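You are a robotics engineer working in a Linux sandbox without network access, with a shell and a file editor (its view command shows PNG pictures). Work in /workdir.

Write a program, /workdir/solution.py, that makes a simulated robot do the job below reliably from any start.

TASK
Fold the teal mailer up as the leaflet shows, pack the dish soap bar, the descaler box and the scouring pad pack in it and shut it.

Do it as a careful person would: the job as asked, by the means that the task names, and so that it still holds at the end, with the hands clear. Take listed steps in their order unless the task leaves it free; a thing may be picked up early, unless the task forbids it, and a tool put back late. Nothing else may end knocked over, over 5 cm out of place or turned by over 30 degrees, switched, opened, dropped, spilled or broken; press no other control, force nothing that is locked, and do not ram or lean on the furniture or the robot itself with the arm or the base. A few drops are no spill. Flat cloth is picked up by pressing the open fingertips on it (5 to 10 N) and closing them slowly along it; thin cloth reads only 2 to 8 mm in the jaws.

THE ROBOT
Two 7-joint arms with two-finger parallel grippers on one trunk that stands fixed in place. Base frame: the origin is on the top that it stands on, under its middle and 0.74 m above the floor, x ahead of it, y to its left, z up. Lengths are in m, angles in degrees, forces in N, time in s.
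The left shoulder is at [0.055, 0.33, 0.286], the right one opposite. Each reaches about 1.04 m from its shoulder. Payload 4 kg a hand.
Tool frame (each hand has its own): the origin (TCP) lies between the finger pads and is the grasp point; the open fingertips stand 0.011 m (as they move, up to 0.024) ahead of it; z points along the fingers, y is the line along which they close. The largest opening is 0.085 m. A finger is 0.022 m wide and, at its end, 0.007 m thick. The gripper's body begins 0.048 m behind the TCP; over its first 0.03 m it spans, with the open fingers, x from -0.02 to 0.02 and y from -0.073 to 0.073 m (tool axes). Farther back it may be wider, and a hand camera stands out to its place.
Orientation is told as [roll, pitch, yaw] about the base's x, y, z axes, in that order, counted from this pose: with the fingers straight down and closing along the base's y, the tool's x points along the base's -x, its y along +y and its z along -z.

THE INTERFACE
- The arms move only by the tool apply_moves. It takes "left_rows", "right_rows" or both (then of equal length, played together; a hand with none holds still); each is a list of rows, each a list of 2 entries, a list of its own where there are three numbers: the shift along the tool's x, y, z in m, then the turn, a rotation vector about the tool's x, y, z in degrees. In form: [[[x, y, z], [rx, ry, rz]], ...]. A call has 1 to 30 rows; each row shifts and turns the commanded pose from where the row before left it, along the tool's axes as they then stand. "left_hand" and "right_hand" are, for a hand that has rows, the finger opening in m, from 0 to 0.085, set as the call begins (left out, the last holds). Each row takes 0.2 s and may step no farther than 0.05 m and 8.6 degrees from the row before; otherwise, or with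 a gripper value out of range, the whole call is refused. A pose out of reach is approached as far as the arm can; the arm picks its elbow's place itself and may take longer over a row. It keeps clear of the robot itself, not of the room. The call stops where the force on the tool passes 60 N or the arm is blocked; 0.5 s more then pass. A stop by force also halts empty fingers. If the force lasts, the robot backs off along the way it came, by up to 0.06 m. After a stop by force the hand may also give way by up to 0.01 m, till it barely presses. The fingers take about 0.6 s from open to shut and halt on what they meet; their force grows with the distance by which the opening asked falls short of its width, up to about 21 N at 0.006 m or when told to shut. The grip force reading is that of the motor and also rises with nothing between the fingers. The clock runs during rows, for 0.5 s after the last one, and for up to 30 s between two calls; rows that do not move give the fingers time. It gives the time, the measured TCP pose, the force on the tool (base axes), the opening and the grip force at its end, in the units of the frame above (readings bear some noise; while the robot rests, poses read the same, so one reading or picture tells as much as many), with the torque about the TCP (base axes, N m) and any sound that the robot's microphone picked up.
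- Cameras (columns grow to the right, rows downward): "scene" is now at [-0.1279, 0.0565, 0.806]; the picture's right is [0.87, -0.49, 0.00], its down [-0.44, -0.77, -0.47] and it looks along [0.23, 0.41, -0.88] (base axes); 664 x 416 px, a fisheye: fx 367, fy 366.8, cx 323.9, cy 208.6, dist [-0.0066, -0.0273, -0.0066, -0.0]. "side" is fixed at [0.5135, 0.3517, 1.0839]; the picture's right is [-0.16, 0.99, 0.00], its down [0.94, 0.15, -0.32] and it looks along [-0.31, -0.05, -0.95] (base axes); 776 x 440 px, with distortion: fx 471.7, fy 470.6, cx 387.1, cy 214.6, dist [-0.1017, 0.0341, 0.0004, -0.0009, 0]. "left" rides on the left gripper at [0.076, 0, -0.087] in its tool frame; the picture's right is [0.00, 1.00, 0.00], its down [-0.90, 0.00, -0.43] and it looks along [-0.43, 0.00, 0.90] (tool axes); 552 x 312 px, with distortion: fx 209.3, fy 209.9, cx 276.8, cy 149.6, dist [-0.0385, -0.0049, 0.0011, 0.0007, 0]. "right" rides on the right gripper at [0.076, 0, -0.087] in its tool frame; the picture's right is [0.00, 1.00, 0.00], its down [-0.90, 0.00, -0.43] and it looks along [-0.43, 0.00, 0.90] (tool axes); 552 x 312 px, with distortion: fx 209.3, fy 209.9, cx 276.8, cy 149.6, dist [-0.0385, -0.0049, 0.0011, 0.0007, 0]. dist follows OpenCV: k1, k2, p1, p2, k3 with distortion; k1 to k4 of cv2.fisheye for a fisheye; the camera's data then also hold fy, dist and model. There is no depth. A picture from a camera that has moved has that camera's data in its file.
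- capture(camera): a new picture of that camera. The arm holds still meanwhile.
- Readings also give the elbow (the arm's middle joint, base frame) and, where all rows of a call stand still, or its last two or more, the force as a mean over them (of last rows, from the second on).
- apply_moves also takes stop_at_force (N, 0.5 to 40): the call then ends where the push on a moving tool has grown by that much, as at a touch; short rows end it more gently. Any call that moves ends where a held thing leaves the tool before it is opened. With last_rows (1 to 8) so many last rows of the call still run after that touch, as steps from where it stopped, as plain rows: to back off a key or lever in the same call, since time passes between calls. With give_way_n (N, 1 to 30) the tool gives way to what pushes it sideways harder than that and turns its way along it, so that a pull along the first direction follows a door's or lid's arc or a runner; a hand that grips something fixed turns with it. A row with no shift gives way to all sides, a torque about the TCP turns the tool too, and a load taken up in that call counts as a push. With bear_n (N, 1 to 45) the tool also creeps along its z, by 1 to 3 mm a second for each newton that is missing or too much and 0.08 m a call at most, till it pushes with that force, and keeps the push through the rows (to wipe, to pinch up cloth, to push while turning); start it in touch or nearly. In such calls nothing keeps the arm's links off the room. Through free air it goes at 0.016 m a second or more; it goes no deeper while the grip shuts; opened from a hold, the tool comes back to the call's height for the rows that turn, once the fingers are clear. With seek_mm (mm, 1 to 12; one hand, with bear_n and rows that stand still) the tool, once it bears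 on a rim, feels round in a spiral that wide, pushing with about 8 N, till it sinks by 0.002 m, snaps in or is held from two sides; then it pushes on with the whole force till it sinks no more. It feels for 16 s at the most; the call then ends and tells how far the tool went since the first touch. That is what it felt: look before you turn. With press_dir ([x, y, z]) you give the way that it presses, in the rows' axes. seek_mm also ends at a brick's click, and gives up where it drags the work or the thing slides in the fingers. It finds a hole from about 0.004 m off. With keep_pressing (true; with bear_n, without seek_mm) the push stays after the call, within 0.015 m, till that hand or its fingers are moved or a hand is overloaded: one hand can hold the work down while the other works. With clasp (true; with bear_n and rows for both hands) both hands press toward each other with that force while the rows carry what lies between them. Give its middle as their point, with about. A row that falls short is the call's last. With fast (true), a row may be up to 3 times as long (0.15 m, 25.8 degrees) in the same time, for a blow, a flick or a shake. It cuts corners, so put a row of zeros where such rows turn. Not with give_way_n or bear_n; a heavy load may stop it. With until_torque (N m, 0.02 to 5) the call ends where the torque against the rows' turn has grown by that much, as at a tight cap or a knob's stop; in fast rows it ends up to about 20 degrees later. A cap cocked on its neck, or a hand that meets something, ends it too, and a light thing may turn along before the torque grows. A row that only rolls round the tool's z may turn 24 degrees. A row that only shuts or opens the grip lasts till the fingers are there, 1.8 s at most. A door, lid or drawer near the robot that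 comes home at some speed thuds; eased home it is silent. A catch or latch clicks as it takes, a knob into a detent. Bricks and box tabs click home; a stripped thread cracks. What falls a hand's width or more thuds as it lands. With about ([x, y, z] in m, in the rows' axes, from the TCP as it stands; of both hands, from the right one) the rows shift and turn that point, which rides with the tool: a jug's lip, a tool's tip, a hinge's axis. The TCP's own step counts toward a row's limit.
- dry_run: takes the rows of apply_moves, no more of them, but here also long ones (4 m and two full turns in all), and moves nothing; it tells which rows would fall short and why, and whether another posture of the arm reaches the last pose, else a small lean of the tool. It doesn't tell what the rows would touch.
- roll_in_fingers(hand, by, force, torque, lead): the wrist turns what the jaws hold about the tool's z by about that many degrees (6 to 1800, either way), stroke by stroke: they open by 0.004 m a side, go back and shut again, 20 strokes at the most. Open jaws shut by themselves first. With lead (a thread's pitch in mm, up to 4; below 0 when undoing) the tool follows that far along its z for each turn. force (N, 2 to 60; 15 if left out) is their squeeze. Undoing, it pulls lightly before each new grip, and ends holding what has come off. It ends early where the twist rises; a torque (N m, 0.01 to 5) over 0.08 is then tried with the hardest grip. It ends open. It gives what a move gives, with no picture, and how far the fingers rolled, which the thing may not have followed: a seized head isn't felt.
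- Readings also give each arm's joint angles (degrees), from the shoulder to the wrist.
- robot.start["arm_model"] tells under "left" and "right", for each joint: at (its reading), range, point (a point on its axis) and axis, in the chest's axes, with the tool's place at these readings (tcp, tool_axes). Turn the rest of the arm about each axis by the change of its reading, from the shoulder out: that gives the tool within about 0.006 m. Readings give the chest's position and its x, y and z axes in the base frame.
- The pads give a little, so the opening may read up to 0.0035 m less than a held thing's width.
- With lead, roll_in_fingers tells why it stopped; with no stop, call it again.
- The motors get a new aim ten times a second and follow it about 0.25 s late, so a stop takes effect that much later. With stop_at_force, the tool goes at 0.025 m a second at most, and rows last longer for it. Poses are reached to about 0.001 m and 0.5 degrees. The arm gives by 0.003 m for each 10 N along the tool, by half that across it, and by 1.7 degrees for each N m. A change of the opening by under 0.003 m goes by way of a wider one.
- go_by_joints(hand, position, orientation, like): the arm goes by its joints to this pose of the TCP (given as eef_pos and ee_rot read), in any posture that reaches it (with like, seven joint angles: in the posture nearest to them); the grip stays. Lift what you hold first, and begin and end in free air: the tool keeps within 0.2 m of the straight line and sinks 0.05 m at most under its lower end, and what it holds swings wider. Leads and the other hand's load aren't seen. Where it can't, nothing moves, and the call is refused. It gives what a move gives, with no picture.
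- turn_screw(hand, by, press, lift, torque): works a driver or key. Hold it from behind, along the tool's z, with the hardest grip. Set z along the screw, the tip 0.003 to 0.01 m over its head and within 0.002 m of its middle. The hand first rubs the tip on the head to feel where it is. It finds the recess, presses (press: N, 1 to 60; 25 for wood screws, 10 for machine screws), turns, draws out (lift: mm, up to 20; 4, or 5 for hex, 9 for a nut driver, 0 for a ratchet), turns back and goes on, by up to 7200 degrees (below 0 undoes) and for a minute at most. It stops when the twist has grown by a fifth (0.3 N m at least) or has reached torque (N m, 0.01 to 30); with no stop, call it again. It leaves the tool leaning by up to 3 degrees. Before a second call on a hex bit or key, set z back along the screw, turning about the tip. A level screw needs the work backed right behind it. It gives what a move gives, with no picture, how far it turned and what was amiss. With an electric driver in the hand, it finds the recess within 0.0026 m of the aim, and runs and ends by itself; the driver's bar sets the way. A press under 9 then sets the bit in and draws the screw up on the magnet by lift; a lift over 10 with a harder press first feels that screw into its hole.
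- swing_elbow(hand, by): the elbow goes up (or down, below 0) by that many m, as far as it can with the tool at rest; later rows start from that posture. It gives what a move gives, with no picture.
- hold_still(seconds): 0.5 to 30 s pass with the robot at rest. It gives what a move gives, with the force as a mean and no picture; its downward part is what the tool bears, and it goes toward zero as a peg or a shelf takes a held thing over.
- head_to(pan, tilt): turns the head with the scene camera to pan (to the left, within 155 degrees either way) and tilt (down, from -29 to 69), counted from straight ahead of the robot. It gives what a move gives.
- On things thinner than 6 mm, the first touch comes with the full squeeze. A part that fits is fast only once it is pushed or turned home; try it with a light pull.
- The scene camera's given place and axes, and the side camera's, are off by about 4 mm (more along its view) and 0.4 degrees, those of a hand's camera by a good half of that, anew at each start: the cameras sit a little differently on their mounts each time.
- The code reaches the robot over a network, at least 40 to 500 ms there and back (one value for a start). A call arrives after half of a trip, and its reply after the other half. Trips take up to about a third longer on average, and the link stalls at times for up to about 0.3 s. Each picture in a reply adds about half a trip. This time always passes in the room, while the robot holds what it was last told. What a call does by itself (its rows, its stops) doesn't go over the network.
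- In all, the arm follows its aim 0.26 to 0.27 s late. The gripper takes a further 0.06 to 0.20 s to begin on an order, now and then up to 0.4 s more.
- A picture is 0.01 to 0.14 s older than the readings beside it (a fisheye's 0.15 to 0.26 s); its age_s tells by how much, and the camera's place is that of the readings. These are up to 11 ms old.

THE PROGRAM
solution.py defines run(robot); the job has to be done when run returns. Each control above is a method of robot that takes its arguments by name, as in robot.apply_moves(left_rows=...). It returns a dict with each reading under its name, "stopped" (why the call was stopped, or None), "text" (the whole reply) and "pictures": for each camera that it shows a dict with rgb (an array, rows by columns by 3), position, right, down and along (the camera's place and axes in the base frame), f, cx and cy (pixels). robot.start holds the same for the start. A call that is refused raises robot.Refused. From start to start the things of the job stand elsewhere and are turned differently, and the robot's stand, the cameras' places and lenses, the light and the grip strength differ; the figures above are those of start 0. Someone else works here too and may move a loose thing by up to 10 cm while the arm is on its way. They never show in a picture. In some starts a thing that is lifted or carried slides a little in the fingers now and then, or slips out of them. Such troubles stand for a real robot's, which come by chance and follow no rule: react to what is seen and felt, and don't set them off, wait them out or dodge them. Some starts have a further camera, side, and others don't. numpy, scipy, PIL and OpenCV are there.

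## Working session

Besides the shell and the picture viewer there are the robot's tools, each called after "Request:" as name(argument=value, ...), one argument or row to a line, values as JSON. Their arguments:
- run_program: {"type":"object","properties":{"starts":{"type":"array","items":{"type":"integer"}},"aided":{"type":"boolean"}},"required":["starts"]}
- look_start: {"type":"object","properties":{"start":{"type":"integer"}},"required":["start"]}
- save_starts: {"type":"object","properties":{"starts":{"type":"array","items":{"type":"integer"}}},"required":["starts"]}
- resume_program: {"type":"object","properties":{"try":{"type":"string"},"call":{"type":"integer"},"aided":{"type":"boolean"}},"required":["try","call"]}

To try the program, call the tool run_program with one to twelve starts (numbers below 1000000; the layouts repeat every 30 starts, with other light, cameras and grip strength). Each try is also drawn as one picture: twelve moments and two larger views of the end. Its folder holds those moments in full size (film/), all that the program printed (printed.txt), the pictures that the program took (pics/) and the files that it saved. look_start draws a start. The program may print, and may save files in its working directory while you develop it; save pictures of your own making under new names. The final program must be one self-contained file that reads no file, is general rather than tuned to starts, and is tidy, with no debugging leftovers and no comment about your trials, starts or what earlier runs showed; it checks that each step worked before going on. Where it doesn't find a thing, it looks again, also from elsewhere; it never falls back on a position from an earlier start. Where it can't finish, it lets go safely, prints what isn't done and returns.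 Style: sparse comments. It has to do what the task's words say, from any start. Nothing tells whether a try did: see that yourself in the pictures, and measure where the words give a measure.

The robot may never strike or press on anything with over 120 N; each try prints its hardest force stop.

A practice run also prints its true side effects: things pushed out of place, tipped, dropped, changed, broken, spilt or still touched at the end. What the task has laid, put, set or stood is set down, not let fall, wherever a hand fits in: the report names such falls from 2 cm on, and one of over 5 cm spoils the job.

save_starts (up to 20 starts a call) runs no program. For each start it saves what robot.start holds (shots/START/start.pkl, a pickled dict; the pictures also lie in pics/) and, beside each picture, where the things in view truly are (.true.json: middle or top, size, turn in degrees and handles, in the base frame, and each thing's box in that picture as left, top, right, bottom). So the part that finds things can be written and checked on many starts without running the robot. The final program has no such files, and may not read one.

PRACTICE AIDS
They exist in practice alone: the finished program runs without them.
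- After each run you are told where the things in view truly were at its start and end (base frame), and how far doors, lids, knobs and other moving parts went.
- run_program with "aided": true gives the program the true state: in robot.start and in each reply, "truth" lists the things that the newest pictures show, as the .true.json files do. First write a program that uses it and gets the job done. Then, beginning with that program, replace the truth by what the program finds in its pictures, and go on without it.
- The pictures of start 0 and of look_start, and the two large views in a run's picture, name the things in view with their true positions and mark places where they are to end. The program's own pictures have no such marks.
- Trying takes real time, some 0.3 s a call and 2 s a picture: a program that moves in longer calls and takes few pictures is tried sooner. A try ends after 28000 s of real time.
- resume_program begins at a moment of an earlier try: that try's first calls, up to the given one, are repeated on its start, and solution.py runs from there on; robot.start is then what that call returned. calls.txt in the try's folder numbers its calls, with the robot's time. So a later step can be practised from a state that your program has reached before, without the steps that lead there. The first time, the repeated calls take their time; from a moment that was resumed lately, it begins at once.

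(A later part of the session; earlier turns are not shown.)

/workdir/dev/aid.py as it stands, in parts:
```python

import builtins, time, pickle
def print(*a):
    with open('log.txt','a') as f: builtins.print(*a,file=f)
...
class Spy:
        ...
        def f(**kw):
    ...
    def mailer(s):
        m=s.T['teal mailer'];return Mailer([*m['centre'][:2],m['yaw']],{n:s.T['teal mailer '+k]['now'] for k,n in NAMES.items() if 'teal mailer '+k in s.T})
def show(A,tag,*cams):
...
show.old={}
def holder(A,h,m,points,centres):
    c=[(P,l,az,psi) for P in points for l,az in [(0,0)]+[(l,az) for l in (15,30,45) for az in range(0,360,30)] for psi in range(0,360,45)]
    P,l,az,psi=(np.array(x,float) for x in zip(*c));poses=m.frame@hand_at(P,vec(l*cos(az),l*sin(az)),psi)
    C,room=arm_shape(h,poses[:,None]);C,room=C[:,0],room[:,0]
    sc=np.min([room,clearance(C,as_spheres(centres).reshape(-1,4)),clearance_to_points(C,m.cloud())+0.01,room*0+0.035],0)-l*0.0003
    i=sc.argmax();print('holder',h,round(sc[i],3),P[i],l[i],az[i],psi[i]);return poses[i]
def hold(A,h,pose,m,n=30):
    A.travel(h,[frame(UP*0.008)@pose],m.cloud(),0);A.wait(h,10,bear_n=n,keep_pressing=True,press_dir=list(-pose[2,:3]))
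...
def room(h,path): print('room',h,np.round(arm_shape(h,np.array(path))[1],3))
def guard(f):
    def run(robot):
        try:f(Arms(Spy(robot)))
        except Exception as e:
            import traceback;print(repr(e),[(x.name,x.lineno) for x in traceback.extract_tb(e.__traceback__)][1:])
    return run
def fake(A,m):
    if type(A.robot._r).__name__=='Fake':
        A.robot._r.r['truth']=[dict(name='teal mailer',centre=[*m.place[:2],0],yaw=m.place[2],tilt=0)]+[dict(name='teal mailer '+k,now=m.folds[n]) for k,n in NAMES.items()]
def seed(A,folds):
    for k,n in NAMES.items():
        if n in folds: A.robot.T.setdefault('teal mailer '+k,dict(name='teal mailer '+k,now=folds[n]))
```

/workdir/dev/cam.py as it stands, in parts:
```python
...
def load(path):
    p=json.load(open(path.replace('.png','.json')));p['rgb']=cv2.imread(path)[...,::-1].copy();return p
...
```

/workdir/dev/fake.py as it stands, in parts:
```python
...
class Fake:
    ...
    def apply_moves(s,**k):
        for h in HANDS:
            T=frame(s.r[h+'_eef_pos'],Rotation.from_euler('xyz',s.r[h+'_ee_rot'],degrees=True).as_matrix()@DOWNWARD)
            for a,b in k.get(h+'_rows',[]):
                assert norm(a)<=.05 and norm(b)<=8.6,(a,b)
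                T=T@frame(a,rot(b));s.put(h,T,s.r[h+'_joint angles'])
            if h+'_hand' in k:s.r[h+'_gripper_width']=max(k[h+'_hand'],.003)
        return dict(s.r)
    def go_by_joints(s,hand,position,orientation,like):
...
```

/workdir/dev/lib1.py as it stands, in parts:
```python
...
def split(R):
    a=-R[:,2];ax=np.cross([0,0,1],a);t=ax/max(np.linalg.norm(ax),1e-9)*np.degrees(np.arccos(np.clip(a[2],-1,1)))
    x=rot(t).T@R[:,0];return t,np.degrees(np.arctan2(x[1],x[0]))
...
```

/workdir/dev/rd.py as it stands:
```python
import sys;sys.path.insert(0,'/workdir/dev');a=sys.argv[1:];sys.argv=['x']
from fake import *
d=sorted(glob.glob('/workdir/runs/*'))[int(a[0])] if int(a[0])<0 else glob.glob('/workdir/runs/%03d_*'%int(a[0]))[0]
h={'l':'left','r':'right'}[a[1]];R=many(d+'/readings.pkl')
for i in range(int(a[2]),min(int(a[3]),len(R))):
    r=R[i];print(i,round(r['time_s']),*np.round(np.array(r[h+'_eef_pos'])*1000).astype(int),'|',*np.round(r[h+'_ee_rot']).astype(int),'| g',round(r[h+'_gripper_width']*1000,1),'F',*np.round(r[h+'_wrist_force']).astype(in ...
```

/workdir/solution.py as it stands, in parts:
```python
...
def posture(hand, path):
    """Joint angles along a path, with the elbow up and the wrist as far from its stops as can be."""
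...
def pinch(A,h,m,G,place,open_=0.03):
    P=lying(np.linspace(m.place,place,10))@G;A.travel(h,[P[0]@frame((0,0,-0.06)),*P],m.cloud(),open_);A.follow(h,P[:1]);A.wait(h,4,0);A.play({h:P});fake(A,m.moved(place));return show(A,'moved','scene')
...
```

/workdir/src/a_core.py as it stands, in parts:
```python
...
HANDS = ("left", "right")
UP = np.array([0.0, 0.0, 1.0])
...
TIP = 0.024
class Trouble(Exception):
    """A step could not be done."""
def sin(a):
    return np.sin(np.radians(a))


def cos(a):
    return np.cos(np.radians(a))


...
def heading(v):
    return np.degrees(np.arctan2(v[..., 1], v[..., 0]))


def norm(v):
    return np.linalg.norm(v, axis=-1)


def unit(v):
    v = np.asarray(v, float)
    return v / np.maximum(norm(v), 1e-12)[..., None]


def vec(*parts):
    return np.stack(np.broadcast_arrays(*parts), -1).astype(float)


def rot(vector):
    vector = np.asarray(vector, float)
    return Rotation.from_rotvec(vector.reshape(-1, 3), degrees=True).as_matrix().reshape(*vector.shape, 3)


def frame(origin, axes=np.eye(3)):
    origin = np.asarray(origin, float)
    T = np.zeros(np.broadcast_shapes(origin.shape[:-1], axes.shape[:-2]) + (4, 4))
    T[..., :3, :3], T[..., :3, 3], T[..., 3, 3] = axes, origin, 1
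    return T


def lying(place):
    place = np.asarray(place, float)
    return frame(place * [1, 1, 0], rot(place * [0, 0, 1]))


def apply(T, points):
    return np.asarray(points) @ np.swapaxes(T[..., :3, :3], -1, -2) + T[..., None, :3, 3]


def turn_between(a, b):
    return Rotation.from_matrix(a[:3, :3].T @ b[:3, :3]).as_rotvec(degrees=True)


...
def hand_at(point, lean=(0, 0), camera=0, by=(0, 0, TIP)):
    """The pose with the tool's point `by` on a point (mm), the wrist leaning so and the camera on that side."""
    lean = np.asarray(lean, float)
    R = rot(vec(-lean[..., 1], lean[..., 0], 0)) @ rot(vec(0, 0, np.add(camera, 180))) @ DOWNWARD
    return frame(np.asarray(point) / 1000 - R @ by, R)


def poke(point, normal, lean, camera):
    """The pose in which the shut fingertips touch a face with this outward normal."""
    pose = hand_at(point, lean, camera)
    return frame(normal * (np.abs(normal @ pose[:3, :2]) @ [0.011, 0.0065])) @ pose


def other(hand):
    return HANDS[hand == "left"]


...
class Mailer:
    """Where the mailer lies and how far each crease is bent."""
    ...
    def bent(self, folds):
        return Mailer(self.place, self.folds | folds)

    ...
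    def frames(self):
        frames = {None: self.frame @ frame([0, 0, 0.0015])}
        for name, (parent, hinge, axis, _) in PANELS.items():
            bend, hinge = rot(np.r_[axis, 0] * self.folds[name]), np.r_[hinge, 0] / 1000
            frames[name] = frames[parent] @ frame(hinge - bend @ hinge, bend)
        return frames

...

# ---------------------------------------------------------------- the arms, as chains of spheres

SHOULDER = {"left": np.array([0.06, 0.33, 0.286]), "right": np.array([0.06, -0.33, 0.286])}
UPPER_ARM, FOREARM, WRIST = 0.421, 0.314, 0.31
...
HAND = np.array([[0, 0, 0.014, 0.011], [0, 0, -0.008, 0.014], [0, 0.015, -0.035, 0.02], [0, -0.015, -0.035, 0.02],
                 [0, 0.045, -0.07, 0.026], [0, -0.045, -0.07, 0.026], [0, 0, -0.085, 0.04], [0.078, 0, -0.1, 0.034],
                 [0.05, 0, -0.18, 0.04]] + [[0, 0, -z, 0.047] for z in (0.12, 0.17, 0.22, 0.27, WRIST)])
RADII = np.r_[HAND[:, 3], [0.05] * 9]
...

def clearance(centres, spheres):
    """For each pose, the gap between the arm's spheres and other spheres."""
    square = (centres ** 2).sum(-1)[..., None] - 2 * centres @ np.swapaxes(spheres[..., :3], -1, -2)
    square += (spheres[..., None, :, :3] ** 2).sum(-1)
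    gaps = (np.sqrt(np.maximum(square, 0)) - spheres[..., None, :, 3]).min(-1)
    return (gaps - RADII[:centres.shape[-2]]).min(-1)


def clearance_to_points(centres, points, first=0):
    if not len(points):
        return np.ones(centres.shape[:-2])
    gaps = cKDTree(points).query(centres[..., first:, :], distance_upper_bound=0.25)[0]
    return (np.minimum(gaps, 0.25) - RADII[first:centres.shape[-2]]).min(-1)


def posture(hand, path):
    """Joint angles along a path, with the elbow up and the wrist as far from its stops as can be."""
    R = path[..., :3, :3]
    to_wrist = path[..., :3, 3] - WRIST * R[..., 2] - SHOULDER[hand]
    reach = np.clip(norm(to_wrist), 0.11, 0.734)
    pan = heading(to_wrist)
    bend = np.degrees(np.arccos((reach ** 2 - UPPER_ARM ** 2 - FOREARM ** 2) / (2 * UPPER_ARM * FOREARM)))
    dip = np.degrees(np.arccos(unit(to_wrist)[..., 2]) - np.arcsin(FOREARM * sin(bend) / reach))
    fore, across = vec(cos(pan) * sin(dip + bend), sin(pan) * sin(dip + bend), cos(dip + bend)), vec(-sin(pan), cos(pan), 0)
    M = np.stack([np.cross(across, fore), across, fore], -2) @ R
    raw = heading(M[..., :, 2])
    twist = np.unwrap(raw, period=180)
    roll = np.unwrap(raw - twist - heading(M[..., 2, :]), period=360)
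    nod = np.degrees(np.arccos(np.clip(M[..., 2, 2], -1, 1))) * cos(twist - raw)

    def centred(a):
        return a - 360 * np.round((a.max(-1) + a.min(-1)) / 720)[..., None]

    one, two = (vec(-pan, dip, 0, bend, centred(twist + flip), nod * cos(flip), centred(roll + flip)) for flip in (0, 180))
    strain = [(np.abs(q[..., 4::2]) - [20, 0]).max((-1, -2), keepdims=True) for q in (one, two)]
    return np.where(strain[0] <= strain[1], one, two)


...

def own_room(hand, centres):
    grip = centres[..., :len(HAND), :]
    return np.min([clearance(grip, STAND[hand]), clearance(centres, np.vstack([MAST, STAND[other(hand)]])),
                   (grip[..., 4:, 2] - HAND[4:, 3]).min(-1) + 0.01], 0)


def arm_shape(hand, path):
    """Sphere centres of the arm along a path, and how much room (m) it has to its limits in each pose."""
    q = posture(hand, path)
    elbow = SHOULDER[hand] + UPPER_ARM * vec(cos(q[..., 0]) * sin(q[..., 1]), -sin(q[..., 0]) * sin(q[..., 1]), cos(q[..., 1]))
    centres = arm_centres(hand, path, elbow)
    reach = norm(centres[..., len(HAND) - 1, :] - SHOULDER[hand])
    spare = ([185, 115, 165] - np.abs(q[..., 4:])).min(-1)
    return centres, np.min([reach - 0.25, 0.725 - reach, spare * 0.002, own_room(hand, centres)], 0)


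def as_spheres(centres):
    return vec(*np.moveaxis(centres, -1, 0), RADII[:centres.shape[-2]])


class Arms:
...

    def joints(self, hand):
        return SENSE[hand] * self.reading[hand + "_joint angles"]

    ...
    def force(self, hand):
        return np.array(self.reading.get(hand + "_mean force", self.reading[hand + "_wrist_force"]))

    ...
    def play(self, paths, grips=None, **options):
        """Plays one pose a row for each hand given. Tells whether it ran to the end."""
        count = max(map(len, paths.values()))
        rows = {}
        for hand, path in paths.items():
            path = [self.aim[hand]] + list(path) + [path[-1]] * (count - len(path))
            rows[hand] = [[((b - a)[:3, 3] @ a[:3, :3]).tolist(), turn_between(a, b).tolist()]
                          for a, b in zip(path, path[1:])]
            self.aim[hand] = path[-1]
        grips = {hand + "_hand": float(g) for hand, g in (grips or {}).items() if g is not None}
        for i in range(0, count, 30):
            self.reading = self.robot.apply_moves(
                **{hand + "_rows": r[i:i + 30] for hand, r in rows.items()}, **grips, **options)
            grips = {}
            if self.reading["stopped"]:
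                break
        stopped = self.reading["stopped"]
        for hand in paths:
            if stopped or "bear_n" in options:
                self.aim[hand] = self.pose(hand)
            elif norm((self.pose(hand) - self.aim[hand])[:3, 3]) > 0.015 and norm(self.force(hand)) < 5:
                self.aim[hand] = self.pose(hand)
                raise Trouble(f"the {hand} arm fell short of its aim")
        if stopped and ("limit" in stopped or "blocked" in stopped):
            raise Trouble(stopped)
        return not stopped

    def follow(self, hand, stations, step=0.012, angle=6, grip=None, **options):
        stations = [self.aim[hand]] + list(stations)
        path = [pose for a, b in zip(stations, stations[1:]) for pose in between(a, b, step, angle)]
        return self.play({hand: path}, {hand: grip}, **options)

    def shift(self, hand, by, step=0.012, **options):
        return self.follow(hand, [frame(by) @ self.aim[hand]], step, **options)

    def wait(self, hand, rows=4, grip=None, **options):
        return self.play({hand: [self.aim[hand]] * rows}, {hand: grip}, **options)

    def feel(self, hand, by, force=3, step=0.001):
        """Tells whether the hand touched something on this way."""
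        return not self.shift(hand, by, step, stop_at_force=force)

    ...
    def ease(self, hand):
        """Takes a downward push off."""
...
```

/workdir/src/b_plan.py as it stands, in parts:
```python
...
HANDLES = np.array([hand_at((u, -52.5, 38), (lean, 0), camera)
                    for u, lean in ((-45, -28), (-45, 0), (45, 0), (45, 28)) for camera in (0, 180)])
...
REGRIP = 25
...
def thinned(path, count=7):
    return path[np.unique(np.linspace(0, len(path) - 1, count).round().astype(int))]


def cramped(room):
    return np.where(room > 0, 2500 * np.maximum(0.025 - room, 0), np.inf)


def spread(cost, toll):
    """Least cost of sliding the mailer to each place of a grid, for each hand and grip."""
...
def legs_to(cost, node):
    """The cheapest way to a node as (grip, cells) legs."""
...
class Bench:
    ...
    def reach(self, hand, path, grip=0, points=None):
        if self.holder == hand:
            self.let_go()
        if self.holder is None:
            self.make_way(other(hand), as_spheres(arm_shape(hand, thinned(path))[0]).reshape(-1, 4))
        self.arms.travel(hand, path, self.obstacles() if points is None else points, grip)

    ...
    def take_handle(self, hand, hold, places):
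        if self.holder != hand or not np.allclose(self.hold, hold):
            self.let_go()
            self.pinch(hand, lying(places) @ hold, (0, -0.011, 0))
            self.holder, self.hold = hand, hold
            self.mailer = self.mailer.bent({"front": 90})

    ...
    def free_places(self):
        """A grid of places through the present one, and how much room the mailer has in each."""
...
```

```bash
cd /workdir; python3 - <<'E'
import re
s=open('src/a_core.py').read()
a=s.index('MAST = ');b=s.index('def clearance(')
s=s[:a]+'''COLUMNS = {"left": (0.06, 0.33, 0, 0.27, 0.048), "right": (0.06, -0.33, 0, 0.27, 0.048),
           "foot": (0, 0, 0, 0.08, 0.05), "mast": (-0.02, 0, 0, 0.75, 0.04), "head": (0, 0, 0.82, 0.82, 0.13)}


'''+s[b:]
a=s.index('def own_room');b=s.index('def arm_shape')
s=s[:a]+'''def own_room(hand, centres):
    x, y, z = np.moveaxis(centres, -1, 0).astype(np.float32, order="C")
    gaps = [(z - RADII)[..., 4:].min(-1) + 0.01]
    for name, (a, b, low, high, radius) in COLUMNS.items():
        gap = np.sqrt((x - a) ** 2 + (y - b) ** 2 + (z - z.clip(low, high)) ** 2) - RADII
        gaps.append(gap[..., :len(HAND) if name == hand else None].min(-1) - radius)
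    return np.min(gaps, 0)


'''+s[b:]
s=s.replace('''

# ---------------------------------------------------------------- the arms, as chains''','''

class Thing:
    """A block that lies on the table."""

    def __init__(self, place, size):
        self.place, self.size = np.array(place, float), np.array(size, float)

    def cloud(self):
        spots = vec(*np.meshgrid(np.linspace(-0.5, 0.5, 5), [-0.5, 0, 0.5], [0.1, 1])).reshape(-1, 3)
        return apply(lying(self.place), spots * self.size)


# ---------------------------------------------------------------- the arms, as chains''')
open('src/a_core.py','w').write(s)
E
cat > src/c_steps.py <<'E'


# ---------------------------------------------------------------- the steps, as poses in the mailer's frame

def panel(name, folds):
    return Mailer(ORIGIN, folds).frames()[name]


def ear_path(s, sv, wall, give):
    """Pushes an ear in, far past square so that it springs back to square, and withdraws."""
    def pose(fold, r=37, z=28, out=0):
        tilt, aside = np.interp(fold, [0, 40, 90, 150], [wall, 89, 89, give]), np.interp(fold, [0, 60], [12 * sv, 0])
        normal = vec(s * sin(fold), sv * cos(fold), 0)
        point = vec(s * (90 + out + r * cos(fold)), sv * (52.5 + z * cos(tilt) / sin(tilt) - r * sin(fold)), z)
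        return poke(point + 1.5 * normal, normal, (58 * s * cos(aside), 58 * sin(aside)), 270)

    return (np.array([pose(-32, 42, out=45), pose(-32, 42)] + [pose(a) for a in np.linspace(-15, 160, 15)]),
            np.array([pose(110), pose(75), pose(75, out=70)]))


def side_path(s):
    """Buckles a side up by its edge, stands the outer wall up, rolls the inner one in and withdraws."""
    def push(w, z, lean=0):
        return hand_at((s * w, -15, z), (s * lean, 0), 90 - 90 * s, (-0.011, 0, TIP))

    def pull(w, z, lean):
        return hand_at((s * w, -10, z), (s * lean, -14), 90 - 90 * s, (0.011, 0, TIP))

    buckle = [push(w, z) for w, z in ((250, 8), (243, 0), (242, 0), (241.5, 2), (240.5, 6), (239, 12))]
    buckle += [push(173.1 + 70 * cos(a) + 1.5 * sin(a), 58 * sin(a)) for a in range(25, 86, 10)]
    stand = [push(182, 50, 20), push(179, 14, 30)]
    stand += [push(93.4 + r * cos(a), 1.5 + r * sin(a), 30) for r, a in zip(np.linspace(86, 92, 9), np.linspace(12, 90, 9))]
    roll = [pull(*p) for p in ((104, 110, 15), (80, 114, 8), (62, 100, 0), (48, 80, 0), (54, 58, 0), (65, 38, -4),
                               (76, 30, -7), (82, 28, -8))]
    return tuple(map(np.array, (buckle, stand, roll, [roll[5], roll[4], pull(52, 80, 0), pull(60, 115, 0)])))


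def upright_path(s):
    return np.array([poke((s * 62, v, 55), vec(0, 1, 0), (s * 12, 40), 90) for v in (92, 53)])


def lock_path(s):
    """Straddles the half rolled side with open fingers and goes down over it."""
    return np.array([hand_at((s * w, -4, z), (s * lean, lean / 4 - 12), 270, (0, -s * 0.025, 0.021))
                     for w, z, lean in ((175, 56, 38), (140, 56, 38), (97, 56, 30), (97, 50, 10), (115, 36, 0), (115, 14, 0))])


def tuck_grip(lid, tuck, u, slant, camera, back=86):
    place = frame((u / 1000, 0.247, 0), rot([0, 0, -slant]))
    return panel("tuck", {"back": back, "lid": lid, "tuck": tuck}) @ place @ hand_at(ORIGIN, (0, 90), camera)


def open_path(lid, tuck, *grip):
    """Takes the upright lid over backwards by its tuck, which creases that, and lets both come to rest."""
    return (np.array([tuck_grip(*folds, *grip) for folds in np.linspace((lid, tuck), (-105, 132), 20)]),
            np.array([tuck_grip(*folds, *grip) for folds in np.linspace((-105, 132), (-58, 72), 7)]))


def wing_path(s, lid, camera):
    def pose(fold, r=46):
        normal = vec(s * sin(fold), 0, -cos(fold))
        return poke(vec(s * (82 + r * cos(fold)), 185, r * sin(fold)) + 1.5 * normal, normal, (s * 50, 20), camera)

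    sheet = panel("lid", {"back": 86, "lid": lid})
    return (sheet @ np.array([pose(-20, 90), pose(-40, 62)] + [pose(a) for a in np.linspace(-20, 166, 16)]),
            sheet @ np.array([pose(130), pose(100), pose(75, 50), pose(65, 90)]))


def shut_path(lid, tuck, camera, width=0.06):
    """Open fingers ride on the lid's front corner, one on the tuck and one on the lid, and lead the tuck in."""
    def on(name, v, lid, tuck):
        return 1000 * apply(panel(name, {"back": 87, "lid": lid, "tuck": tuck}), [[0.03, v / 1000, -0.0015]])[0]

    def finger(rear):
        return (0, (1 if rear else -1) * -cos(camera) * (width / 2 + 0.001), 0.019)

    path = []
    for lid, tuck, off in ((lid - 15, tuck, 25), (lid - 15, tuck, 0), (lid, tuck, 0), (-35, 85, 0), (-15, 95, 0), (5, 104, 0), (20, 109, 0),
                           (35, 112, 0), (45, 112, 0), (55, 112, 0), (63, 110, 0)):
        front = on("tuck", 269, lid, tuck)
        rear = on("lid", 227 + 42 * cos(tuck) - np.sqrt((1000 * width) ** 2 - (42 * sin(tuck)) ** 2), lid, tuck)
        lean = min(40, -heading((rear - front)[1:]))
        path.append(hand_at(front + off * vec(0, 1, 1), (0, lean), camera, finger(False)))
    home = [hand_at(on("lid", v, lid, 0), (0, lean), camera, finger(True)) for v, lid, lean in ((180, 68, -12), (195, 76, -5), (208, 86, 0))]
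    return np.array(path), np.array(home)


class Job(Bench):
    def buckle(self, hand, path, inward):
        """Finds the table and a panel's edge, then pushes the edge in and up. Tells how far off the edge was."""
        arms = self.arms
        arms.feel(hand, -0.01 * UP)
        if not arms.feel(hand, 0.014 * inward, 4):
            raise Trouble("the card's edge is not where it was seen")
        off = frame((arms.aim[hand] - path[1])[:3, 3])
        arms.play({hand: off @ path[2:]})
        return off

    def fold_side(self, s):
        arms, back = self.arms, self.mailer.folds["back"]
        ears = [ear_path(s, 1, back, 82), ear_path(s, -1, 90, 90)]
        side, upright, lock = side_path(s), upright_path(s), lock_path(s)
        hand, way, _ = self.set_up([[np.vstack(ears[0] + ears[1]), np.vstack(side), upright, lock]], HANDLES)
        self.note("held", "scene")
        T = self.mailer.frame
        self.reach(hand, T @ way[0])
        for push, withdraw in ears:
            arms.follow(hand, T @ push, 0.015, 8)
            arms.wait(hand, 8)
            arms.follow(hand, T @ withdraw, 0.02)
        self.mailer = self.mailer.bent({("front ear", s): 90, ("back ear", s): 90})
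        self.note("ears", hand)

        self.reach(hand, T @ way[1])
        off = self.buckle(hand, T @ side[0], -s * T[:3, 0])
        arms.follow(hand, off @ T @ side[1])
        arms.wait(hand, 5)
        arms.follow(hand, T @ side[2], 0.01, 4)
        arms.wait(hand, 8)
        self.note("rolled %s" % np.round(off[:3, 3] * 1000, 1), hand)
        arms.follow(hand, T @ side[3])
        self.mailer = self.mailer.bent({("side", s): 50, ("top", s): 35, ("inner", s): 70})

        self.reach(hand, T @ upright)
        arms.follow(hand, T @ upright, 0.005)
        arms.wait(hand, 4)
        arms.follow(hand, T @ upright[:1])
        self.note("upright", "scene")

        self.reach(hand, T @ lock, 0.05)
        arms.follow(hand, T @ lock[1:-1], 0.01, 4)
        arms.wait(hand, 4, 0.018)
        arms.follow(hand, T @ lock[-1:], 0.005)
        for push, grip in ((6, None), (6, 0.008), (18, None), (32, None)):
            arms.wait(hand, 10, grip, bear_n=push)
            if "click" in arms.reading["text"]:
                break
        arms.wait(hand, 3, 0.025)
        arms.ease(hand)
        arms.shift(hand, -0.08 * arms.aim[hand][:3, 2], 0.02)
        self.mailer = self.mailer.bent({("side", s): 90, ("top", s): 80, ("inner", s): 100})
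        self.note("locked", hand, "scene")

    def open_lid(self):
        arms, folds = self.arms, self.mailer.folds
        paths = [open_path(folds["lid"], folds["tuck"], u, slant, camera)
                 for u, slant in ((-45, -20), (0, 0), (45, 20)) for camera in (0, 180)]
        hand, (path,), _ = self.set_up([[np.vstack(path)] for path in paths], HANDLES)
        path = self.mailer.frame @ path
        self.pinch(hand, path)
        self.note("pinched", "scene")
        arms.follow(hand, path[:20])
        arms.wait(hand, 10)
        self.note("over", "scene", "side")
        arms.follow(hand, path[20:])
        arms.wait(hand, 3, 0.05)
        arms.shift(hand, -0.062 * arms.aim[hand][:3, 2], 0.02)
        self.mailer = self.mailer.bent({"lid": -58, "tuck": 72})
        self.note("opened", "scene", "side")
E
python3 - <<'E'
s=open('/workdir/dev/aid.py').read()
a=s.index('def holder');b=s.index('def joints')
s=s[:a]+s[b:]
a=s.index('def guard');b=s.index('def fake')
s=s[:a]+'''def guard(f):
    def run(robot):
        try:f(Aided(Spy(robot)))
        except Exception as e:
            import traceback;print(repr(e),[(x.name,x.lineno) for x in traceback.extract_tb(e.__traceback__)][1:])
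    return run
GOODS_NAMES=('dish soap bar','descaler box','scouring pad pack','union nut')
class Aided(Job):
    def note(s,tag,*cams):
        fake(s.arms,s.mailer);return show(s.arms,tag,*cams)
    def know(s,nut=None,diag=False):
        for k in GOODS_NAMES:
            if k in s.robot.T:t=s.robot.T[k];s.things[k]=Thing([*t['centre'][:2],t.get('yaw',0)],t['size'])
        if nut: s.things['union nut']=Thing([*nut,0],(.028,.028,.025))
        n=s.things['union nut'].place[:2];d=unit([1,-1 if diag else 0]);t=np.array([-d[1],d[0]])
        s.table=np.array([[*d,-n@d-0.075],[*t,-n@t-0.33],[*-t,n@t-0.71]])
    def set_up(s,*a,**k):
        t=time.time();r=Job.set_up(s,*a,**k);h,way,hold=r;T=s.mailer.frame
        print('set_up',h,np.round(s.mailer.place,3),[round(arm_shape(h,T@p)[1].min(),3) for p in way],None if hold is None else (np.round(hold[:3,3]*1e3),np.round(-hold[:2,2],2),round(heading(hold[:,0]))),round(time.time()-t,1),'s');return r
    def carry(s,h,hold,places):
        print('carry',h,len(places),np.round(places[-1],3));Job.carry(s,h,hold,places)
'''+s[b:]
s=s.replace("import builtins, time, pickle","import builtins, time, pickle\nnp.set_printoptions(suppress=True,legacy='1.25')")
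open('/workdir/dev/aid.py','w').write(s)
E
cat > dev/mk <<'E'
#!/bin/bash
cd /workdir; cat src/*.py dev/aid.py dev/$1.py > solution.py
E
cat > dev/e25.py <<'E'
@guard
def run(J):
    A=J.arms;seed(A,{'front':83,'back':83,'lid':14,'tuck':-17,('back ear',1):90,('front ear',1):90,('side',1):90,('top',1):80,('inner',1):100,('wing',-1):-17});J.mailer=show(A,'start','scene');J.know((0.31,0.32))
    J.holder,J.hold='left',np.eye(4)
    J.fold_side(-1);J.open_lid()
E
dev/mk e25; python3 -c "import numpy;print(numpy.__version__)"; python3 dev/fake.py 51 end
```

```text
2.3.5
carry left 36 [  0.251  -0.262 149.   ]
set_up right [  0.251  -0.262 149.   ] [0.017, 0.047, 0.031, 0.071] (array([ 56., -52.,  59.]), array([ 0.47, -0.  ]), 0) 1.6 s
Trouble("the card's edge is not where it was seen") [('run', 861), ('fold_side', 743), ('buckle', 722)]
2.0 s
```

```bash
cd /workdir; python3 - <<'E'
s=open('dev/fake.py').read()
s=s.replace("for a,b in k.get(h+'_rows',[]):","for a,b in k.get(h+'_rows',[])[:8 if 'stop_at_force' in k else 99]:")
s=s.replace("""max(k[h+'_hand'],.003)
        return dict(s.r)""","""max(k[h+'_hand'],.003)
        return dict(s.r,stopped='touch' if 'stop_at_force' in k else None)""")
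open('dev/fake.py','w').write(s)
E
python3 dev/fake.py 51 end
python3 - <<'E'
exec(open('/workdir/solution.py').read().split('import builtins')[0])
np.set_printoptions(suppress=True,linewidth=200)
for pl in ((0.33,-0.1,-90),(0.33,-0.1,-110),(0.33,-0.2,-100)):
  for sv in (1,-1):
    P=lying(pl)@thinned(np.vstack(ear_path(-1,sv,86,86)),5);print(pl,sv,np.round(arm_shape('left',P)[1],3),np.round(posture('left',P)[[0,2],4:]).tolist())
  print([round(arm_shape('left',lying(pl)@p)[1].min(),3) for p in(np.vstack(side_path(-1)),upright_path(-1),lock_path(-1))],np.round(arm_shape('right',(lying(pl)@HANDLES)[:,None])[1][:,0],3))
E
```

```text
carry left 36 [  0.251  -0.262 149.   ]
set_up right [  0.251  -0.262 149.   ] [0.017, 0.047, 0.031, 0.071] (array([ 56., -52.,  59.]), array([ 0.47, -0.  ]), 0) 1.7 s
set_up right [  0.251  -0.262 149.   ] [0.071] (array([ 56., -52.,  59.]), array([ 0.47, -0.  ]), 0) 0.7 s
3.8 s
(0.33, -0.1, -90) 1 [0.024 0.024 0.024 0.024 0.024] [[110.0, -61.0, 65.0], [74.0, -61.0, 103.0]]
(0.33, -0.1, -90) -1 [-0.102 -0.05   0.02   0.024  0.015] [[-122.0, 86.0, -8.0], [-111.0, 63.0, -69.0]]
[np.float64(-0.025), np.float64(0.044), np.float64(0.016)] [ 0.038  0.087  0.047  0.111  0.048  0.048 -0.026 -0.026]
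(0.33, -0.1, -110) 1 [0.024 0.024 0.024 0.024 0.024] [[128.0, -77.0, 46.0], [107.0, -61.0, 76.0]]
(0.33, -0.1, -110) -1 [0.024 0.024 0.024 0.024 0.024] [[-84.0, 56.0, -63.0], [-75.0, 60.0, -98.0]]
[np.float64(0.009), np.float64(-0.016), np.float64(-0.035)] [ 0.023  0.087  0.01   0.116  0.02   0.053 -0.081 -0.081]
(0.33, -0.2, -100) 1 [0.024 0.024 0.024 0.024 0.024] [[112.0, -65.0, 50.0], [80.0, -57.0, 83.0]]
(0.33, -0.2, -100) -1 [-0.022  0.024  0.024  0.024  0.024] [[-124.0, 73.0, -48.0], [-105.0, 58.0, -91.0]]
[np.float64(-0.001), np.float64(-0.032), np.float64(-0.028)] [ 0.04   0.087  0.052  0.054 -0.004 -0.004 -0.052 -0.052]
```

```bash
cd /workdir; python3 - <<'E'
s=open('src/b_plan.py').read()
a=s.index('    def set_up(')
s=s[:a]+'''    def sliding_costs(self, movable):
        places, room, here = self.free_places()
        cost, toll = np.full((2, len(GRIPS)) + room.shape, np.inf, np.float32)
        for i, (hand, hold) in enumerate(GRIPS):
            cost[i][here] = 0 if self.holder == hand and np.allclose(self.hold, hold) else REGRIP
            if movable:
                spare = arm_shape(hand, (lying(places[room > 0]) @ hold)[:, None])[1][:, 0]
                toll[i][room > 0] = 1 + cramped(np.minimum(spare, room[room > 0])) / 20
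        return places, spread(cost, toll), here

    def set_up(self, stages, holds=None, suits=None, hands=HANDS, movable=True):
        """Slides the mailer to where a hand can follow one path of each stage while the other has one of the holds.

        Tells that hand, the number of its path in each stage, and the hold.
        """
        places, cost, here = self.sliding_costs(movable)
        cells = np.argwhere(np.isfinite(cost.min(0)) & (suits(places) if suits else True))
        frames, fares = lying(places[tuple(cells.T)]), cost[(slice(None), *cells.T)] + 10 * (cells != here).any(-1)
        if holds is HANDLES:
            fares = [fares[[grip[0] != hand for grip in GRIPS]] for hand in hands]
        else:
            fares = [fares.min(0, keepdims=True) * (cells != here).any(-1)] * len(hands)
        rooms = [[np.array([arm_shape(hand, frames[:, None] @ thinned(path, 4))[1].min(-1) for path in stage])
                  for stage in stages] for hand in hands]
        bounds = np.array([f.min(0) + cramped(np.min([r.max(0) for r in room], 0)) for f, room in zip(fares, rooms)])
        least, best, clutter = np.inf, None, self.clutter()
        for h, c in zip(*np.unravel_index(np.argsort(bounds, None)[:1500], bounds.shape)):
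            if bounds[h, c] >= least - 3:
                break
            hand, picks = hands[h], [np.minimum(room[:, c], 0.04).argmax() for room in rooms[h]]
            shapes = [arm_shape(hand, frames[c] @ thinned(stage[i], 9)) for stage, i in zip(stages, picks)]
            centres, spare = map(np.concatenate, zip(*shapes))
            totals = fares[h][:, c] + cramped(min(spare.min(), clearance_to_points(centres, clutter).min() + 0.005))
            if holds is not None and totals.min() < least:
                holding, spare = (x[:, 0] for x in arm_shape(other(hand), (frames[c] @ holds)[:, None]))
                spare = [spare, clearance(holding, as_spheres(centres).reshape(-1, 4)), clearance_to_points(holding, clutter)]
                totals = totals + cramped(np.min(spare, 0)) + 20 * (1 + holds[:, 2, 2])
            if totals.min() < least:
                least, best = totals.min(), (hand, picks, tuple(cells[c]), totals.argmin())
        if best is None:
            raise Trouble("no place where the hands can do the step")
        hand, picks, cell, index = best
        grip = HANDS.index(other(hand)) * len(HANDLES) + index if holds is HANDLES else cost[(slice(None), *cell)].argmin()
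        for i, leg in legs_to(cost, (grip, *cell)):
            self.carry(*GRIPS[i], places[tuple(np.transpose(leg))])
        if holds is HANDLES:
            self.take_handle(other(hand), holds[index], [self.mailer.place])
        return hand, picks, None if holds is None else holds[index]
'''
s=s.replace("MOVES = ","GRIPS = [(hand, hold) for hand in HANDS for hold in HANDLES]\nMOVES = ")
open('src/b_plan.py','w').write(s)

s=open('src/c_steps.py').read()
s=s.replace("def ear_path(s, sv, wall, give):","def ear_path(s, sv, wall, give, camera):").replace("58 * sin(aside)), 270)","58 * sin(aside)), camera)")
s=s.replace("def side_path(s):","def side_path(s, camera):").replace("(s * lean, 0), 90 - 90 * s, (-0.011, 0, TIP))","(s * lean, 0), camera, (-0.011 * s * cos(camera), 0, TIP))").replace("(s * lean, -14), 90 - 90 * s, (0.011, 0, TIP))","(s * lean, -14), camera, (0.011 * s * cos(camera), 0, TIP))")
s=s.replace("""def upright_path(s):
    return np.array([poke((s * 62, v, 55), vec(0, 1, 0), (s * 12, 40), 90) for v in (92, 53)])""","""def upright_path(s, camera):
    return np.array([poke((s * 62, v, 55), vec(0, 1, 0), (s * 12, 40), camera) for v in (92, 53)])""")
a=s.index("    def fold_side");b=s.index("        self.reach(hand, T @ lock, 0.05)")
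s=s[:a]+'''    def fold_side(self, s):
        arms, back = self.arms, self.mailer.folds["back"]
        stages = [[ear_path(s, 1, back, 82, camera) for camera in (270, 90)], [ear_path(s, -1, 90, 90, 270)],
                  [side_path(s, camera - 90 * s) for camera in (90, 270)],
                  [[upright_path(s, camera)] for camera in (90, 90 - 90 * s)], [[lock_path(s)]]]
        hand, picks, _ = self.set_up([[np.vstack(path) for path in stage] for stage in stages], HANDLES)
        self.note("held", "scene")
        *ears, side, (upright,), (lock,) = (stage[i] for stage, i in zip(stages, picks))
        T = self.mailer.frame
        for name, (push, withdraw) in zip(("back ear", "front ear"), ears):
            self.reach(hand, T @ push)
            arms.follow(hand, T @ push, 0.015, 8)
            arms.wait(hand, 8)
            arms.follow(hand, T @ withdraw, 0.02)
            self.mailer = self.mailer.bent({(name, s): 90})
        self.note("ears", hand)

        self.reach(hand, T @ np.vstack(side))
        off = self.buckle(hand, T @ side[0], -s * T[:3, 0])
        arms.follow(hand, off @ T @ side[1])
        arms.wait(hand, 5)
        arms.follow(hand, T @ side[2], 0.01, 4)
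        arms.wait(hand, 8)
        self.note("rolled %s" % np.round(off[:3, 3] * 1000, 1), hand)
        arms.follow(hand, T @ side[3])
        self.mailer = self.mailer.bent({("side", s): 50, ("top", s): 35, ("inner", s): 70})

        self.reach(hand, T @ upright)
        arms.follow(hand, T @ upright, 0.005)
        arms.wait(hand, 4)
        arms.follow(hand, T @ upright[:1])
        self.note("upright", "scene")

'''+s[b:]
s=s.replace('''        hand, (path,), _ = self.set_up([[np.vstack(path)] for path in paths], HANDLES)
        path = self.mailer.frame @ path''','''        hand, (pick,), _ = self.set_up([[np.vstack(path) for path in paths]], HANDLES)
        path = self.mailer.frame @ np.vstack(paths[pick])''')
open('src/c_steps.py','w').write(s)
s=open('dev/aid.py').read()
s=s.replace("[round(arm_shape(h,T@p)[1].min(),3) for p in way]","[(i,round(arm_shape(h,T@p[i])[1].min(),3)) for p,i in zip(a[0],way)]")
open('dev/aid.py','w').write(s)
E
dev/mk e25; python3 dev/fake.py 51 end
```

```text
carry left 9 [  0.276   0.038 221.   ]
set_up left [   0.276    0.038 -139.   ] [(0, 0.024), (0, 0.024), (0, -0.052), (1, 0.016), (0, 0.05)] (array([ 56., -52.,  59.]), array([ 0.47, -0.  ]), 0) 1.6 s
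set_up left [   0.276    0.038 -139.   ] [(0, 0.046)] (array([ 56., -52.,  59.]), array([ 0.47, -0.  ]), 0) 0.7 s
4.1 s
```

```bash
cd /workdir; python3 - <<'E'
s=open('src/b_plan.py').read()
s=s.replace('''        rooms = [[np.array([arm_shape(hand, frames[:, None] @ thinned(path, 4))[1].min(-1) for path in stage])
                  for stage in stages] for hand in hands]
        bounds = np.array([f.min(0) + cramped(np.min([r.max(0) for r in room], 0)) for f, room in zip(fares, rooms)])
''','''        rough = [np.min([np.max([arm_shape(hand, frames[:, None] @ thinned(path, 5))[1].min(-1) for path in stage], 0)
                         for stage in stages], 0) for hand in hands]
        bounds = np.min(fares, 1) + cramped(np.array(rough))
''')
s=s.replace('''            hand, picks = hands[h], [np.minimum(room[:, c], 0.04).argmax() for room in rooms[h]]
            shapes = [arm_shape(hand, frames[c] @ thinned(stage[i], 9)) for stage, i in zip(stages, picks)]
            centres, spare = map(np.concatenate, zip(*shapes))
''','''            hand = hands[h]
            shapes = [[arm_shape(hand, frames[c] @ path) for path in stage] for stage in stages]
            picks = [np.argmax([min(spare.min(), 0.04) for _, spare in stage]) for stage in shapes]
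            centres, spare = map(np.concatenate, zip(*(stage[i] for stage, i in zip(shapes, picks))))
''').replace("clearance(holding, as_spheres(centres).reshape(-1, 4))","clearance(holding, as_spheres(centres[::2]).reshape(-1, 4))")
open('src/b_plan.py','w').write(s)
E
dev/mk e25; python3 dev/fake.py 51 end
```

```text
carry left 36 [  0.251  -0.262 149.   ]
set_up right [  0.251  -0.262 149.   ] [(0, 0.024), (0, 0.017), (0, 0.047), (0, 0.031), (0, 0.071)] (array([ 56., -52.,  59.]), array([ 0.47, -0.  ]), 0) 2.0 s
set_up right [  0.251  -0.262 149.   ] [(1, 0.071)] (array([ 56., -52.,  59.]), array([ 0.47, -0.  ]), 0) 0.8 s
4.3 s
```

```bash
cd /workdir; python3 - <<'E'
exec(open('/workdir/solution.py').read().split('import builtins')[0])
np.set_printoptions(suppress=True,linewidth=200)
for pl in ((0.33,-0.05,-90),(0.33,-0.1,-110)):
  for cam in (180,0):
    P=lying(pl)@np.vstack(side_path(-1,cam));q=posture('left',P);r=arm_shape('left',P)[1];i=r.argmin();print(pl,cam,round(r[i],3),i,np.round(q[i]),np.round(q.min(0)[3:]),np.round(q.max(0)[3:]))
E
```

```text
(0.33, -0.05, -90) 180 -0.03 31 [  63.   36.    0.  116.   31.   33. -180.] [ 115.  -99.   11. -180.] [143.  31.  37.   4.]
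(0.33, -0.05, -90) 0 -0.038 14 [  5.  39.   0. 143. -99.  30. 184.] [115. -99.  11.   0.] [143.  31.  37. 184.]
(0.33, -0.1, -110) 180 0.009 31 [  63.   38.    0.  111.   32.   30. -161.] [ 109.  -56.   19. -161.] [123.  32.  41. -33.]
(0.33, -0.1, -110) 0 0.035 14 [ 14.  43.   0. 118. -56.  37. 147.] [109. -56.  19.  19.] [123.  32.  41. 147.]
```

Request:
resume_program(
  try="051_start20",
  call=340,
  aided=true,
)

```text
start 20: the program ran to its end; ended at 920 s after 44 calls; force stops 0; side effects: sink parcel front is still touched; sink parcel left front ear is still touched; picture: runs/052_start20/film.png
truly, at the start (base frame, m): teal mailer middle [0.253, -0.019, 0.002], turned 93.0 degrees; dish soap bar middle [0.254, 0.475, 0.009], turned 57.0 degrees; teal mailer inside top [0.249, -0.02, 0.003], turned 93.0 degrees; descaler box middle [-0.003, 0.202, 0.008], turned 38.0 degrees; scouring pad pack middle [0.221, 0.384, 0.008], turned -179.0 degrees; teal mailer front wall middle [0.342, -0.015, 0.002], turned to -0.0 degrees (shut 90.0, open 0.0); teal mailer right front ear middle [0.335, 0.098, 0.002], turned to -0.0 degrees (shut 90.0, open 0.0); teal mailer left front ear middle [0.346, -0.128, 0.002], turned to -0.0 degrees (shut 90.0, open 0.0); teal mailer right outer wall middle [0.247, 0.11, 0.002], turned to -0.0 degrees (shut 90.0, open 0.0); teal mailer right wall top middle [0.245, 0.15, 0.002], turned to 0.0 degrees (shut 90.0, open 0.0); teal mailer left outer wall middle [0.26, -0.149, 0.002], turned to -0.0 degrees (shut 90.0, open 0.0); teal mailer back wall middle [0.164, -0.024, 0.002], turned to -0.0 degrees (shut 90.0, open 0.0); teal mailer right inner wall middle [0.243, 0.189, 0.002], turned to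 0.0 degrees (shut 90.0, open 0.0); teal mailer right back ear middle [0.16, 0.089, 0.002], turned to 0.0 degrees (shut 90.0, open 0.0); teal mailer left wall top middle [0.262, -0.189, 0.002], turned to 0.0 degrees (shut 90.0, open 0.0); teal mailer left back ear middle [0.171, -0.137, 0.002], turned to 0.0 degrees (shut 90.0, open 0.0)
truly, at the end (base frame, m): teal mailer middle [0.119, 0.098, 0.002], turned 28.0 degrees; dish soap bar middle [0.254, 0.475, 0.009], turned 57.0 degrees; teal mailer inside top [0.117, 0.102, 0.003], turned 28.0 degrees; descaler box middle [-0.003, 0.202, 0.008], turned 38.0 degrees; scouring pad pack middle [0.221, 0.384, 0.008], turned -179.0 degrees; teal mailer front wall middle [0.143, 0.052, 0.038], turned to 91.1 degrees (shut 90.0, open 0.0); teal mailer right inner wall middle [0.195, 0.139, 0.04], turned to 100.0 degrees (shut 90.0, open 0.0); teal mailer back wall middle [0.092, 0.149, 0.038], turned to 82.6 degrees (shut 90.0, open 0.0); teal mailer right lid wing middle [0.189, 0.198, 0.124], turned to 0.0 degrees (shut 90.0, open 0.0); teal mailer lid middle [0.093, 0.146, 0.124], turned to 15.5 degrees (shut 90.0, open 0.0); teal mailer left front ear middle [0.053, -0.01, 0.037], turned to -33.3 degrees (shut 90.0, open 0.0); teal mailer tuck flap middle [0.093, 0.146, 0.207], turned to -19.0 degrees (shut 90.0, open 0.0); teal mailer left outer wall middle [0.004, 0.037, 0.002], turned to 0.1 degrees (shut 90.0, open 0.0); teal mailer left back ear middle [-0.01, 0.099, 0.036], turned to -10.4 degrees (shut 90.0, open 0.0); teal mailer left lid wing middle [-0.006, 0.103, 0.125], turned to -17.2 degrees (shut 90.0, open 0.0); teal mailer left wall top middle [-0.031, 0.018, 0.002], turned to -0.2 degrees (shut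 90.0, open 0.0)
truly, parts that move: teal mailer front wall turns from 90 (shut) to 0 (open) degrees: -0 at the start, -0 to 91.1 on the way, 91.1 at the end; teal mailer right front ear turns from 90 (shut) to 0 (open) degrees: -0 at the start, -0 to 89.5 on the way, 89.5 at the end; teal mailer left front ear turns from 90 (shut) to 0 (open) degrees: -0 at the start, -33.3 to -0 on the way, -33.3 at the end; teal mailer right outer wall turns from 90 (shut) to 0 (open) degrees: -0 at the start, -0 to 89.9 on the way, 89.7 at the end; teal mailer right wall top turns from 90 (shut) to 0 (open) degrees: 0 at the start, 0 to 80.6 on the way, 79.4 at the end; teal mailer left outer wall turns from 90 (shut) to 0 (open) degrees: -0 at the start, -0 to 0.3 on the way, 0.1 at the end; teal mailer back wall turns from 90 (shut) to 0 (open) degrees: -0 at the start, -0 to 83.1 on the way, 82.6 at the end; teal mailer right inner wall turns from 90 (shut) to 0 (open) degrees: 0 at the start, 0 to 110.6 on the way, 100 at the end
```

```bash
cd /workdir; dev/log
```

```text
/workdir/runs/052_start20 384 919.6 s apply_moves
start #1 t814 L-1.8,-0.4,28.9 R0.5,-0.1,-0.2 M326,38,-91 fr=83 ba=83 fe+=89 s+=90 t+=80 i+=100 fe-=-6 be-=-10
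carry left 36 [  0.251  -0.262 149.   ]
   >> left hand out of reach, approached as far as the arm can: row 18 (row 18: joint 6, 7 at its end (1 is at the shoulder); short by 0.003 m and 3.0 degre
   >> left hand out of reach, approached as far as the arm can: row 3 (row 3: joint 6, 7 at its end (1 is at the shoulder); short by 0.004 m and 2.0 degrees
set_up right [  0.251  -0.262 149.   ] [(0, 0.024), (0, 0.017), (0, 0.047), (0, 0.031), (0, 0.071)] (array([ 56., -52.,  59.]), array([ 0.47, -0.  ]), 0) 53.4 s
held #23 t869 L3.6,-2.0,3.2 R-0.1,-0.8,-0.1 M120,98,28 fr=91 ba=83 li=16 tu=-19 fe+=90 s+=90 t+=79 i+=100 fe-=-32
ears #37 t902 L2.0,-1.4,2.3 R0.5,-0.1,-0.2 M119,98,28 fr=91 ba=83 li=16 tu=-19 fe+=90 s+=90 t+=79 i+=100 fe-=-33 be-=-10 w-=-17
Trouble("the card's edge is not where it was seen") [('run', 871), ('fold_side', 753), ('buckle', 730)]
```

```bash
cd /workdir; cat dev/rd.py | tail -4; python3 dev/rd.py -1 l 0 22 | cut -c1-170; sed -n 341,364p runs/052_start20/calls.txt | cut -c1-40 | tr '\n' ';'
```

```text
d=sorted(glob.glob('/workdir/runs/*'))[int(a[0])] if int(a[0])<0 else glob.glob('/workdir/runs/%03d_*'%int(a[0]))[0]
h={'l':'left','r':'right'}[a[1]];R=many(d+'/readings.pkl')
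for i in range(int(a[2]),min(int(a[3]),len(R))):
    r=R[i];print(i,round(r['time_s']),*np.round(np.array(r[h+'_eef_pos'])*1000).astype(int),'|',*np.round(r[h+'_ee_rot']).astype(int),'| g',round(r[h+'_gripper_width']*1000,1),'F',*np.round(r[h+'_wrist_force']).astype(int),(r['stopped'] or '')[:30])
0 816 323 92 29 | 0 -20 -90 | g 0.0 F -1 2 28 
1 818 323 92 29 | 0 -20 -90 | g 0.0 F 0 2 30 
2 820 323 92 29 | 0 -20 -90 | g 0.0 F -1 1 28 
3 824 323 92 29 | 0 -20 -90 | g 0.0 F -1 2 28 
4 826 323 92 29 | 0 -20 -90 | g 0.0 F -1 1 29 
5 827 323 93 33 | 0 -20 -90 | g 0.0 F 0 1 0 
6 829 258 203 161 | 0 -20 -90 | g 0.0 F 0 0 -1 
7 830 258 203 161 | 0 -20 -90 | g 0.0 F 0 1 0 
8 832 393 278 189 | 23 9 -115 | g 0.0 F 0 0 -1 
9 835 488 208 280 | 39 28 -136 | g 0.0 F 0 -1 0 
10 838 451 58 351 | 44 43 -173 | g 0.0 F 0 0 0 
11 841 306 -104 290 | 31 31 135 | g 0.0 F 0 0 1 
12 844 205 -75 194 | 18 1 100 | g 0.0 F 0 0 -1 
13 846 242 -33 166 | 0 -28 89 | g 0.0 F 0 0 0 
14 848 261 -45 110 | 0 -28 89 | g 75.3 F 0 1 0 
15 850 272 -18 58 | 0 -28 89 | g 75.3 F 0 0 0 
16 852 272 -18 58 | 0 -28 89 | g 2.9 F 0 0 0 
17 859 267 -63 60 | 0 -28 145 | g 2.9 F -1 0 0 
18 863 320 -7 60 | 2 -28 -162 | g 2.9 F 0 0 1 
19 864 314 -5 60 | 2 -28 -161 | g 2.9 F 1 -1 1 
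20 869 194 80 58 | 2 -28 -153 | g 3.0 F 4 0 3 
21 870 194 80 58 | 2 -28 -153 | g 3.0 F 4 0 3 
341 813.9 s capture;342 816.5 s apply_moves;343 817.5 s apply_moves;344 819.8 s go_by_joints;345 824.2 s go_by_joints;346 825.8 s apply_moves;347 826.8 s apply_moves;348 828.6 s apply_moves;349 829.5 s apply_moves;350 832.5 s go_by_joints;351 834.9 s go_by_joints;352 838.5 s go_by_joints;353 841.2 s go_by_joints;354 843.8 s go_by_joints;355 845.7 s go_by_joints;356 848.1 s apply_moves;357 849.9 s apply_moves;358 852.2 s apply_moves;359 858.8 s apply_moves;360 863.0 s apply_moves;361 864.3 s apply_moves;362 869.3 s apply_moves;363 869.4 s capture;364 870.3 s apply_moves;
```

```bash
cd /workdir; python3 - <<'E'
s=open('src/a_core.py').read()
s=s.replace("strain = [(np.abs(q[..., 4::2]) - [20, 0]).max((-1, -2), keepdims=True) for q in (one, two)]\n    return np.where(strain[0] <= strain[1], one, two)",
"strain = [(np.abs(q[..., 4::2]) - [20, 0]).max((-1, -2), keepdims=True, initial=150) + (q[..., -1:, 5:6] < 0) for q in (one, two)]\n    return np.where(strain[0] <= strain[1], one, two)")
s=s.replace("with the elbow up and the wrist as far from its stops as can be.","with the elbow up and the wrist flipped only where it would near its stops.")
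s=s.replace('''            if stopped or "bear_n" in options:
                self.aim[hand] = self.pose(hand)
            elif norm((self.pose(hand) - self.aim[hand])[:3, 3]) > 0.015 and norm(self.force(hand)) < 5:
                self.aim[hand] = self.pose(hand)
''','''            pose, aim = self.pose(hand), self.aim[hand]
            if stopped or "bear_n" in options:
                self.aim[hand] = pose
            elif max(norm((pose - aim)[:3, 3]) / 0.015, norm(turn_between(pose, aim)) / 8) > 1 and norm(self.force(hand)) < 5:
                self.aim[hand] = pose
''')
open('src/a_core.py','w').write(s)
s=open('src/b_plan.py').read()
s=s.replace('''                spare = arm_shape(hand, (lying(places[room > 0]) @ hold)[:, None])[1][:, 0]
''','''                poses = (lying(places[room > 0]) @ hold)[:, None]
                spare = np.where(posture(hand, poses)[..., 5] > 15, arm_shape(hand, poses)[1], -1)[:, 0]
''')
open('src/b_plan.py','w').write(s)
E
dev/mk e25; python3 dev/fake.py 51 end
```

```text
carry left 36 [  0.251  -0.262 149.   ]
set_up right [  0.251  -0.262 149.   ] [(0, 0.024), (0, 0.017), (0, 0.047), (0, 0.031), (0, 0.071)] (array([ 56., -52.,  59.]), array([ 0.47, -0.  ]), 0) 1.9 s
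set_up right [  0.251  -0.262 149.   ] [(1, 0.071)] (array([ 56., -52.,  59.]), array([ 0.47, -0.  ]), 0) 0.7 s
3.8 s
```

```bash
cd /workdir; sed -i "s/print('carry',h,len(places),np.round(places\[-1\],3))/print('carry',h,len(places),np.round(places[-1],3),*[np.round(thinned(x,6)) for x in (places[:,2],*posture(h,lying(places)@hold).T[4:])])/" dev/aid.py; dev/mk e25; python3 dev/fake.py 51 end | head -1; python3 - <<'E'
import pickle
f=open('/workdir/runs/052_start20/readings.pkl','rb');o=[]
while f.peek(1):o.append(pickle.load(f))
for i in (13,16,17,18,19):print(o[i]['left_joint angles'])
E
```

```text
carry left 36 [  0.251  -0.262 149.   ] [-91. -55.  29.  89. 137. 149.] [ 192.  176.  149.   82.  -44. -121.] [-70. -77. -53. -23. -20. -26.] [-163. -186. -220. -207. -166. -106.]
[87.6, 42.8, 30.3, 82.2, 174.0, -84.3, -147.1]
[92.7, 57.1, 46.9, 88.3, 157.5, -72.8, -131.4]
[80.7, 62.2, 51.6, 78.6, 135.2, -90.8, -168.0]
[77.2, 81.4, 90.9, 99.6, 99.2, -117.4, -175.5]
[77.7, 81.1, 90.9, 102.1, 99.0, -117.0, -175.3]Exception ignored on flushing sys.stdout:
BrokenPipeError: [Errno 32] Broken pipe
```

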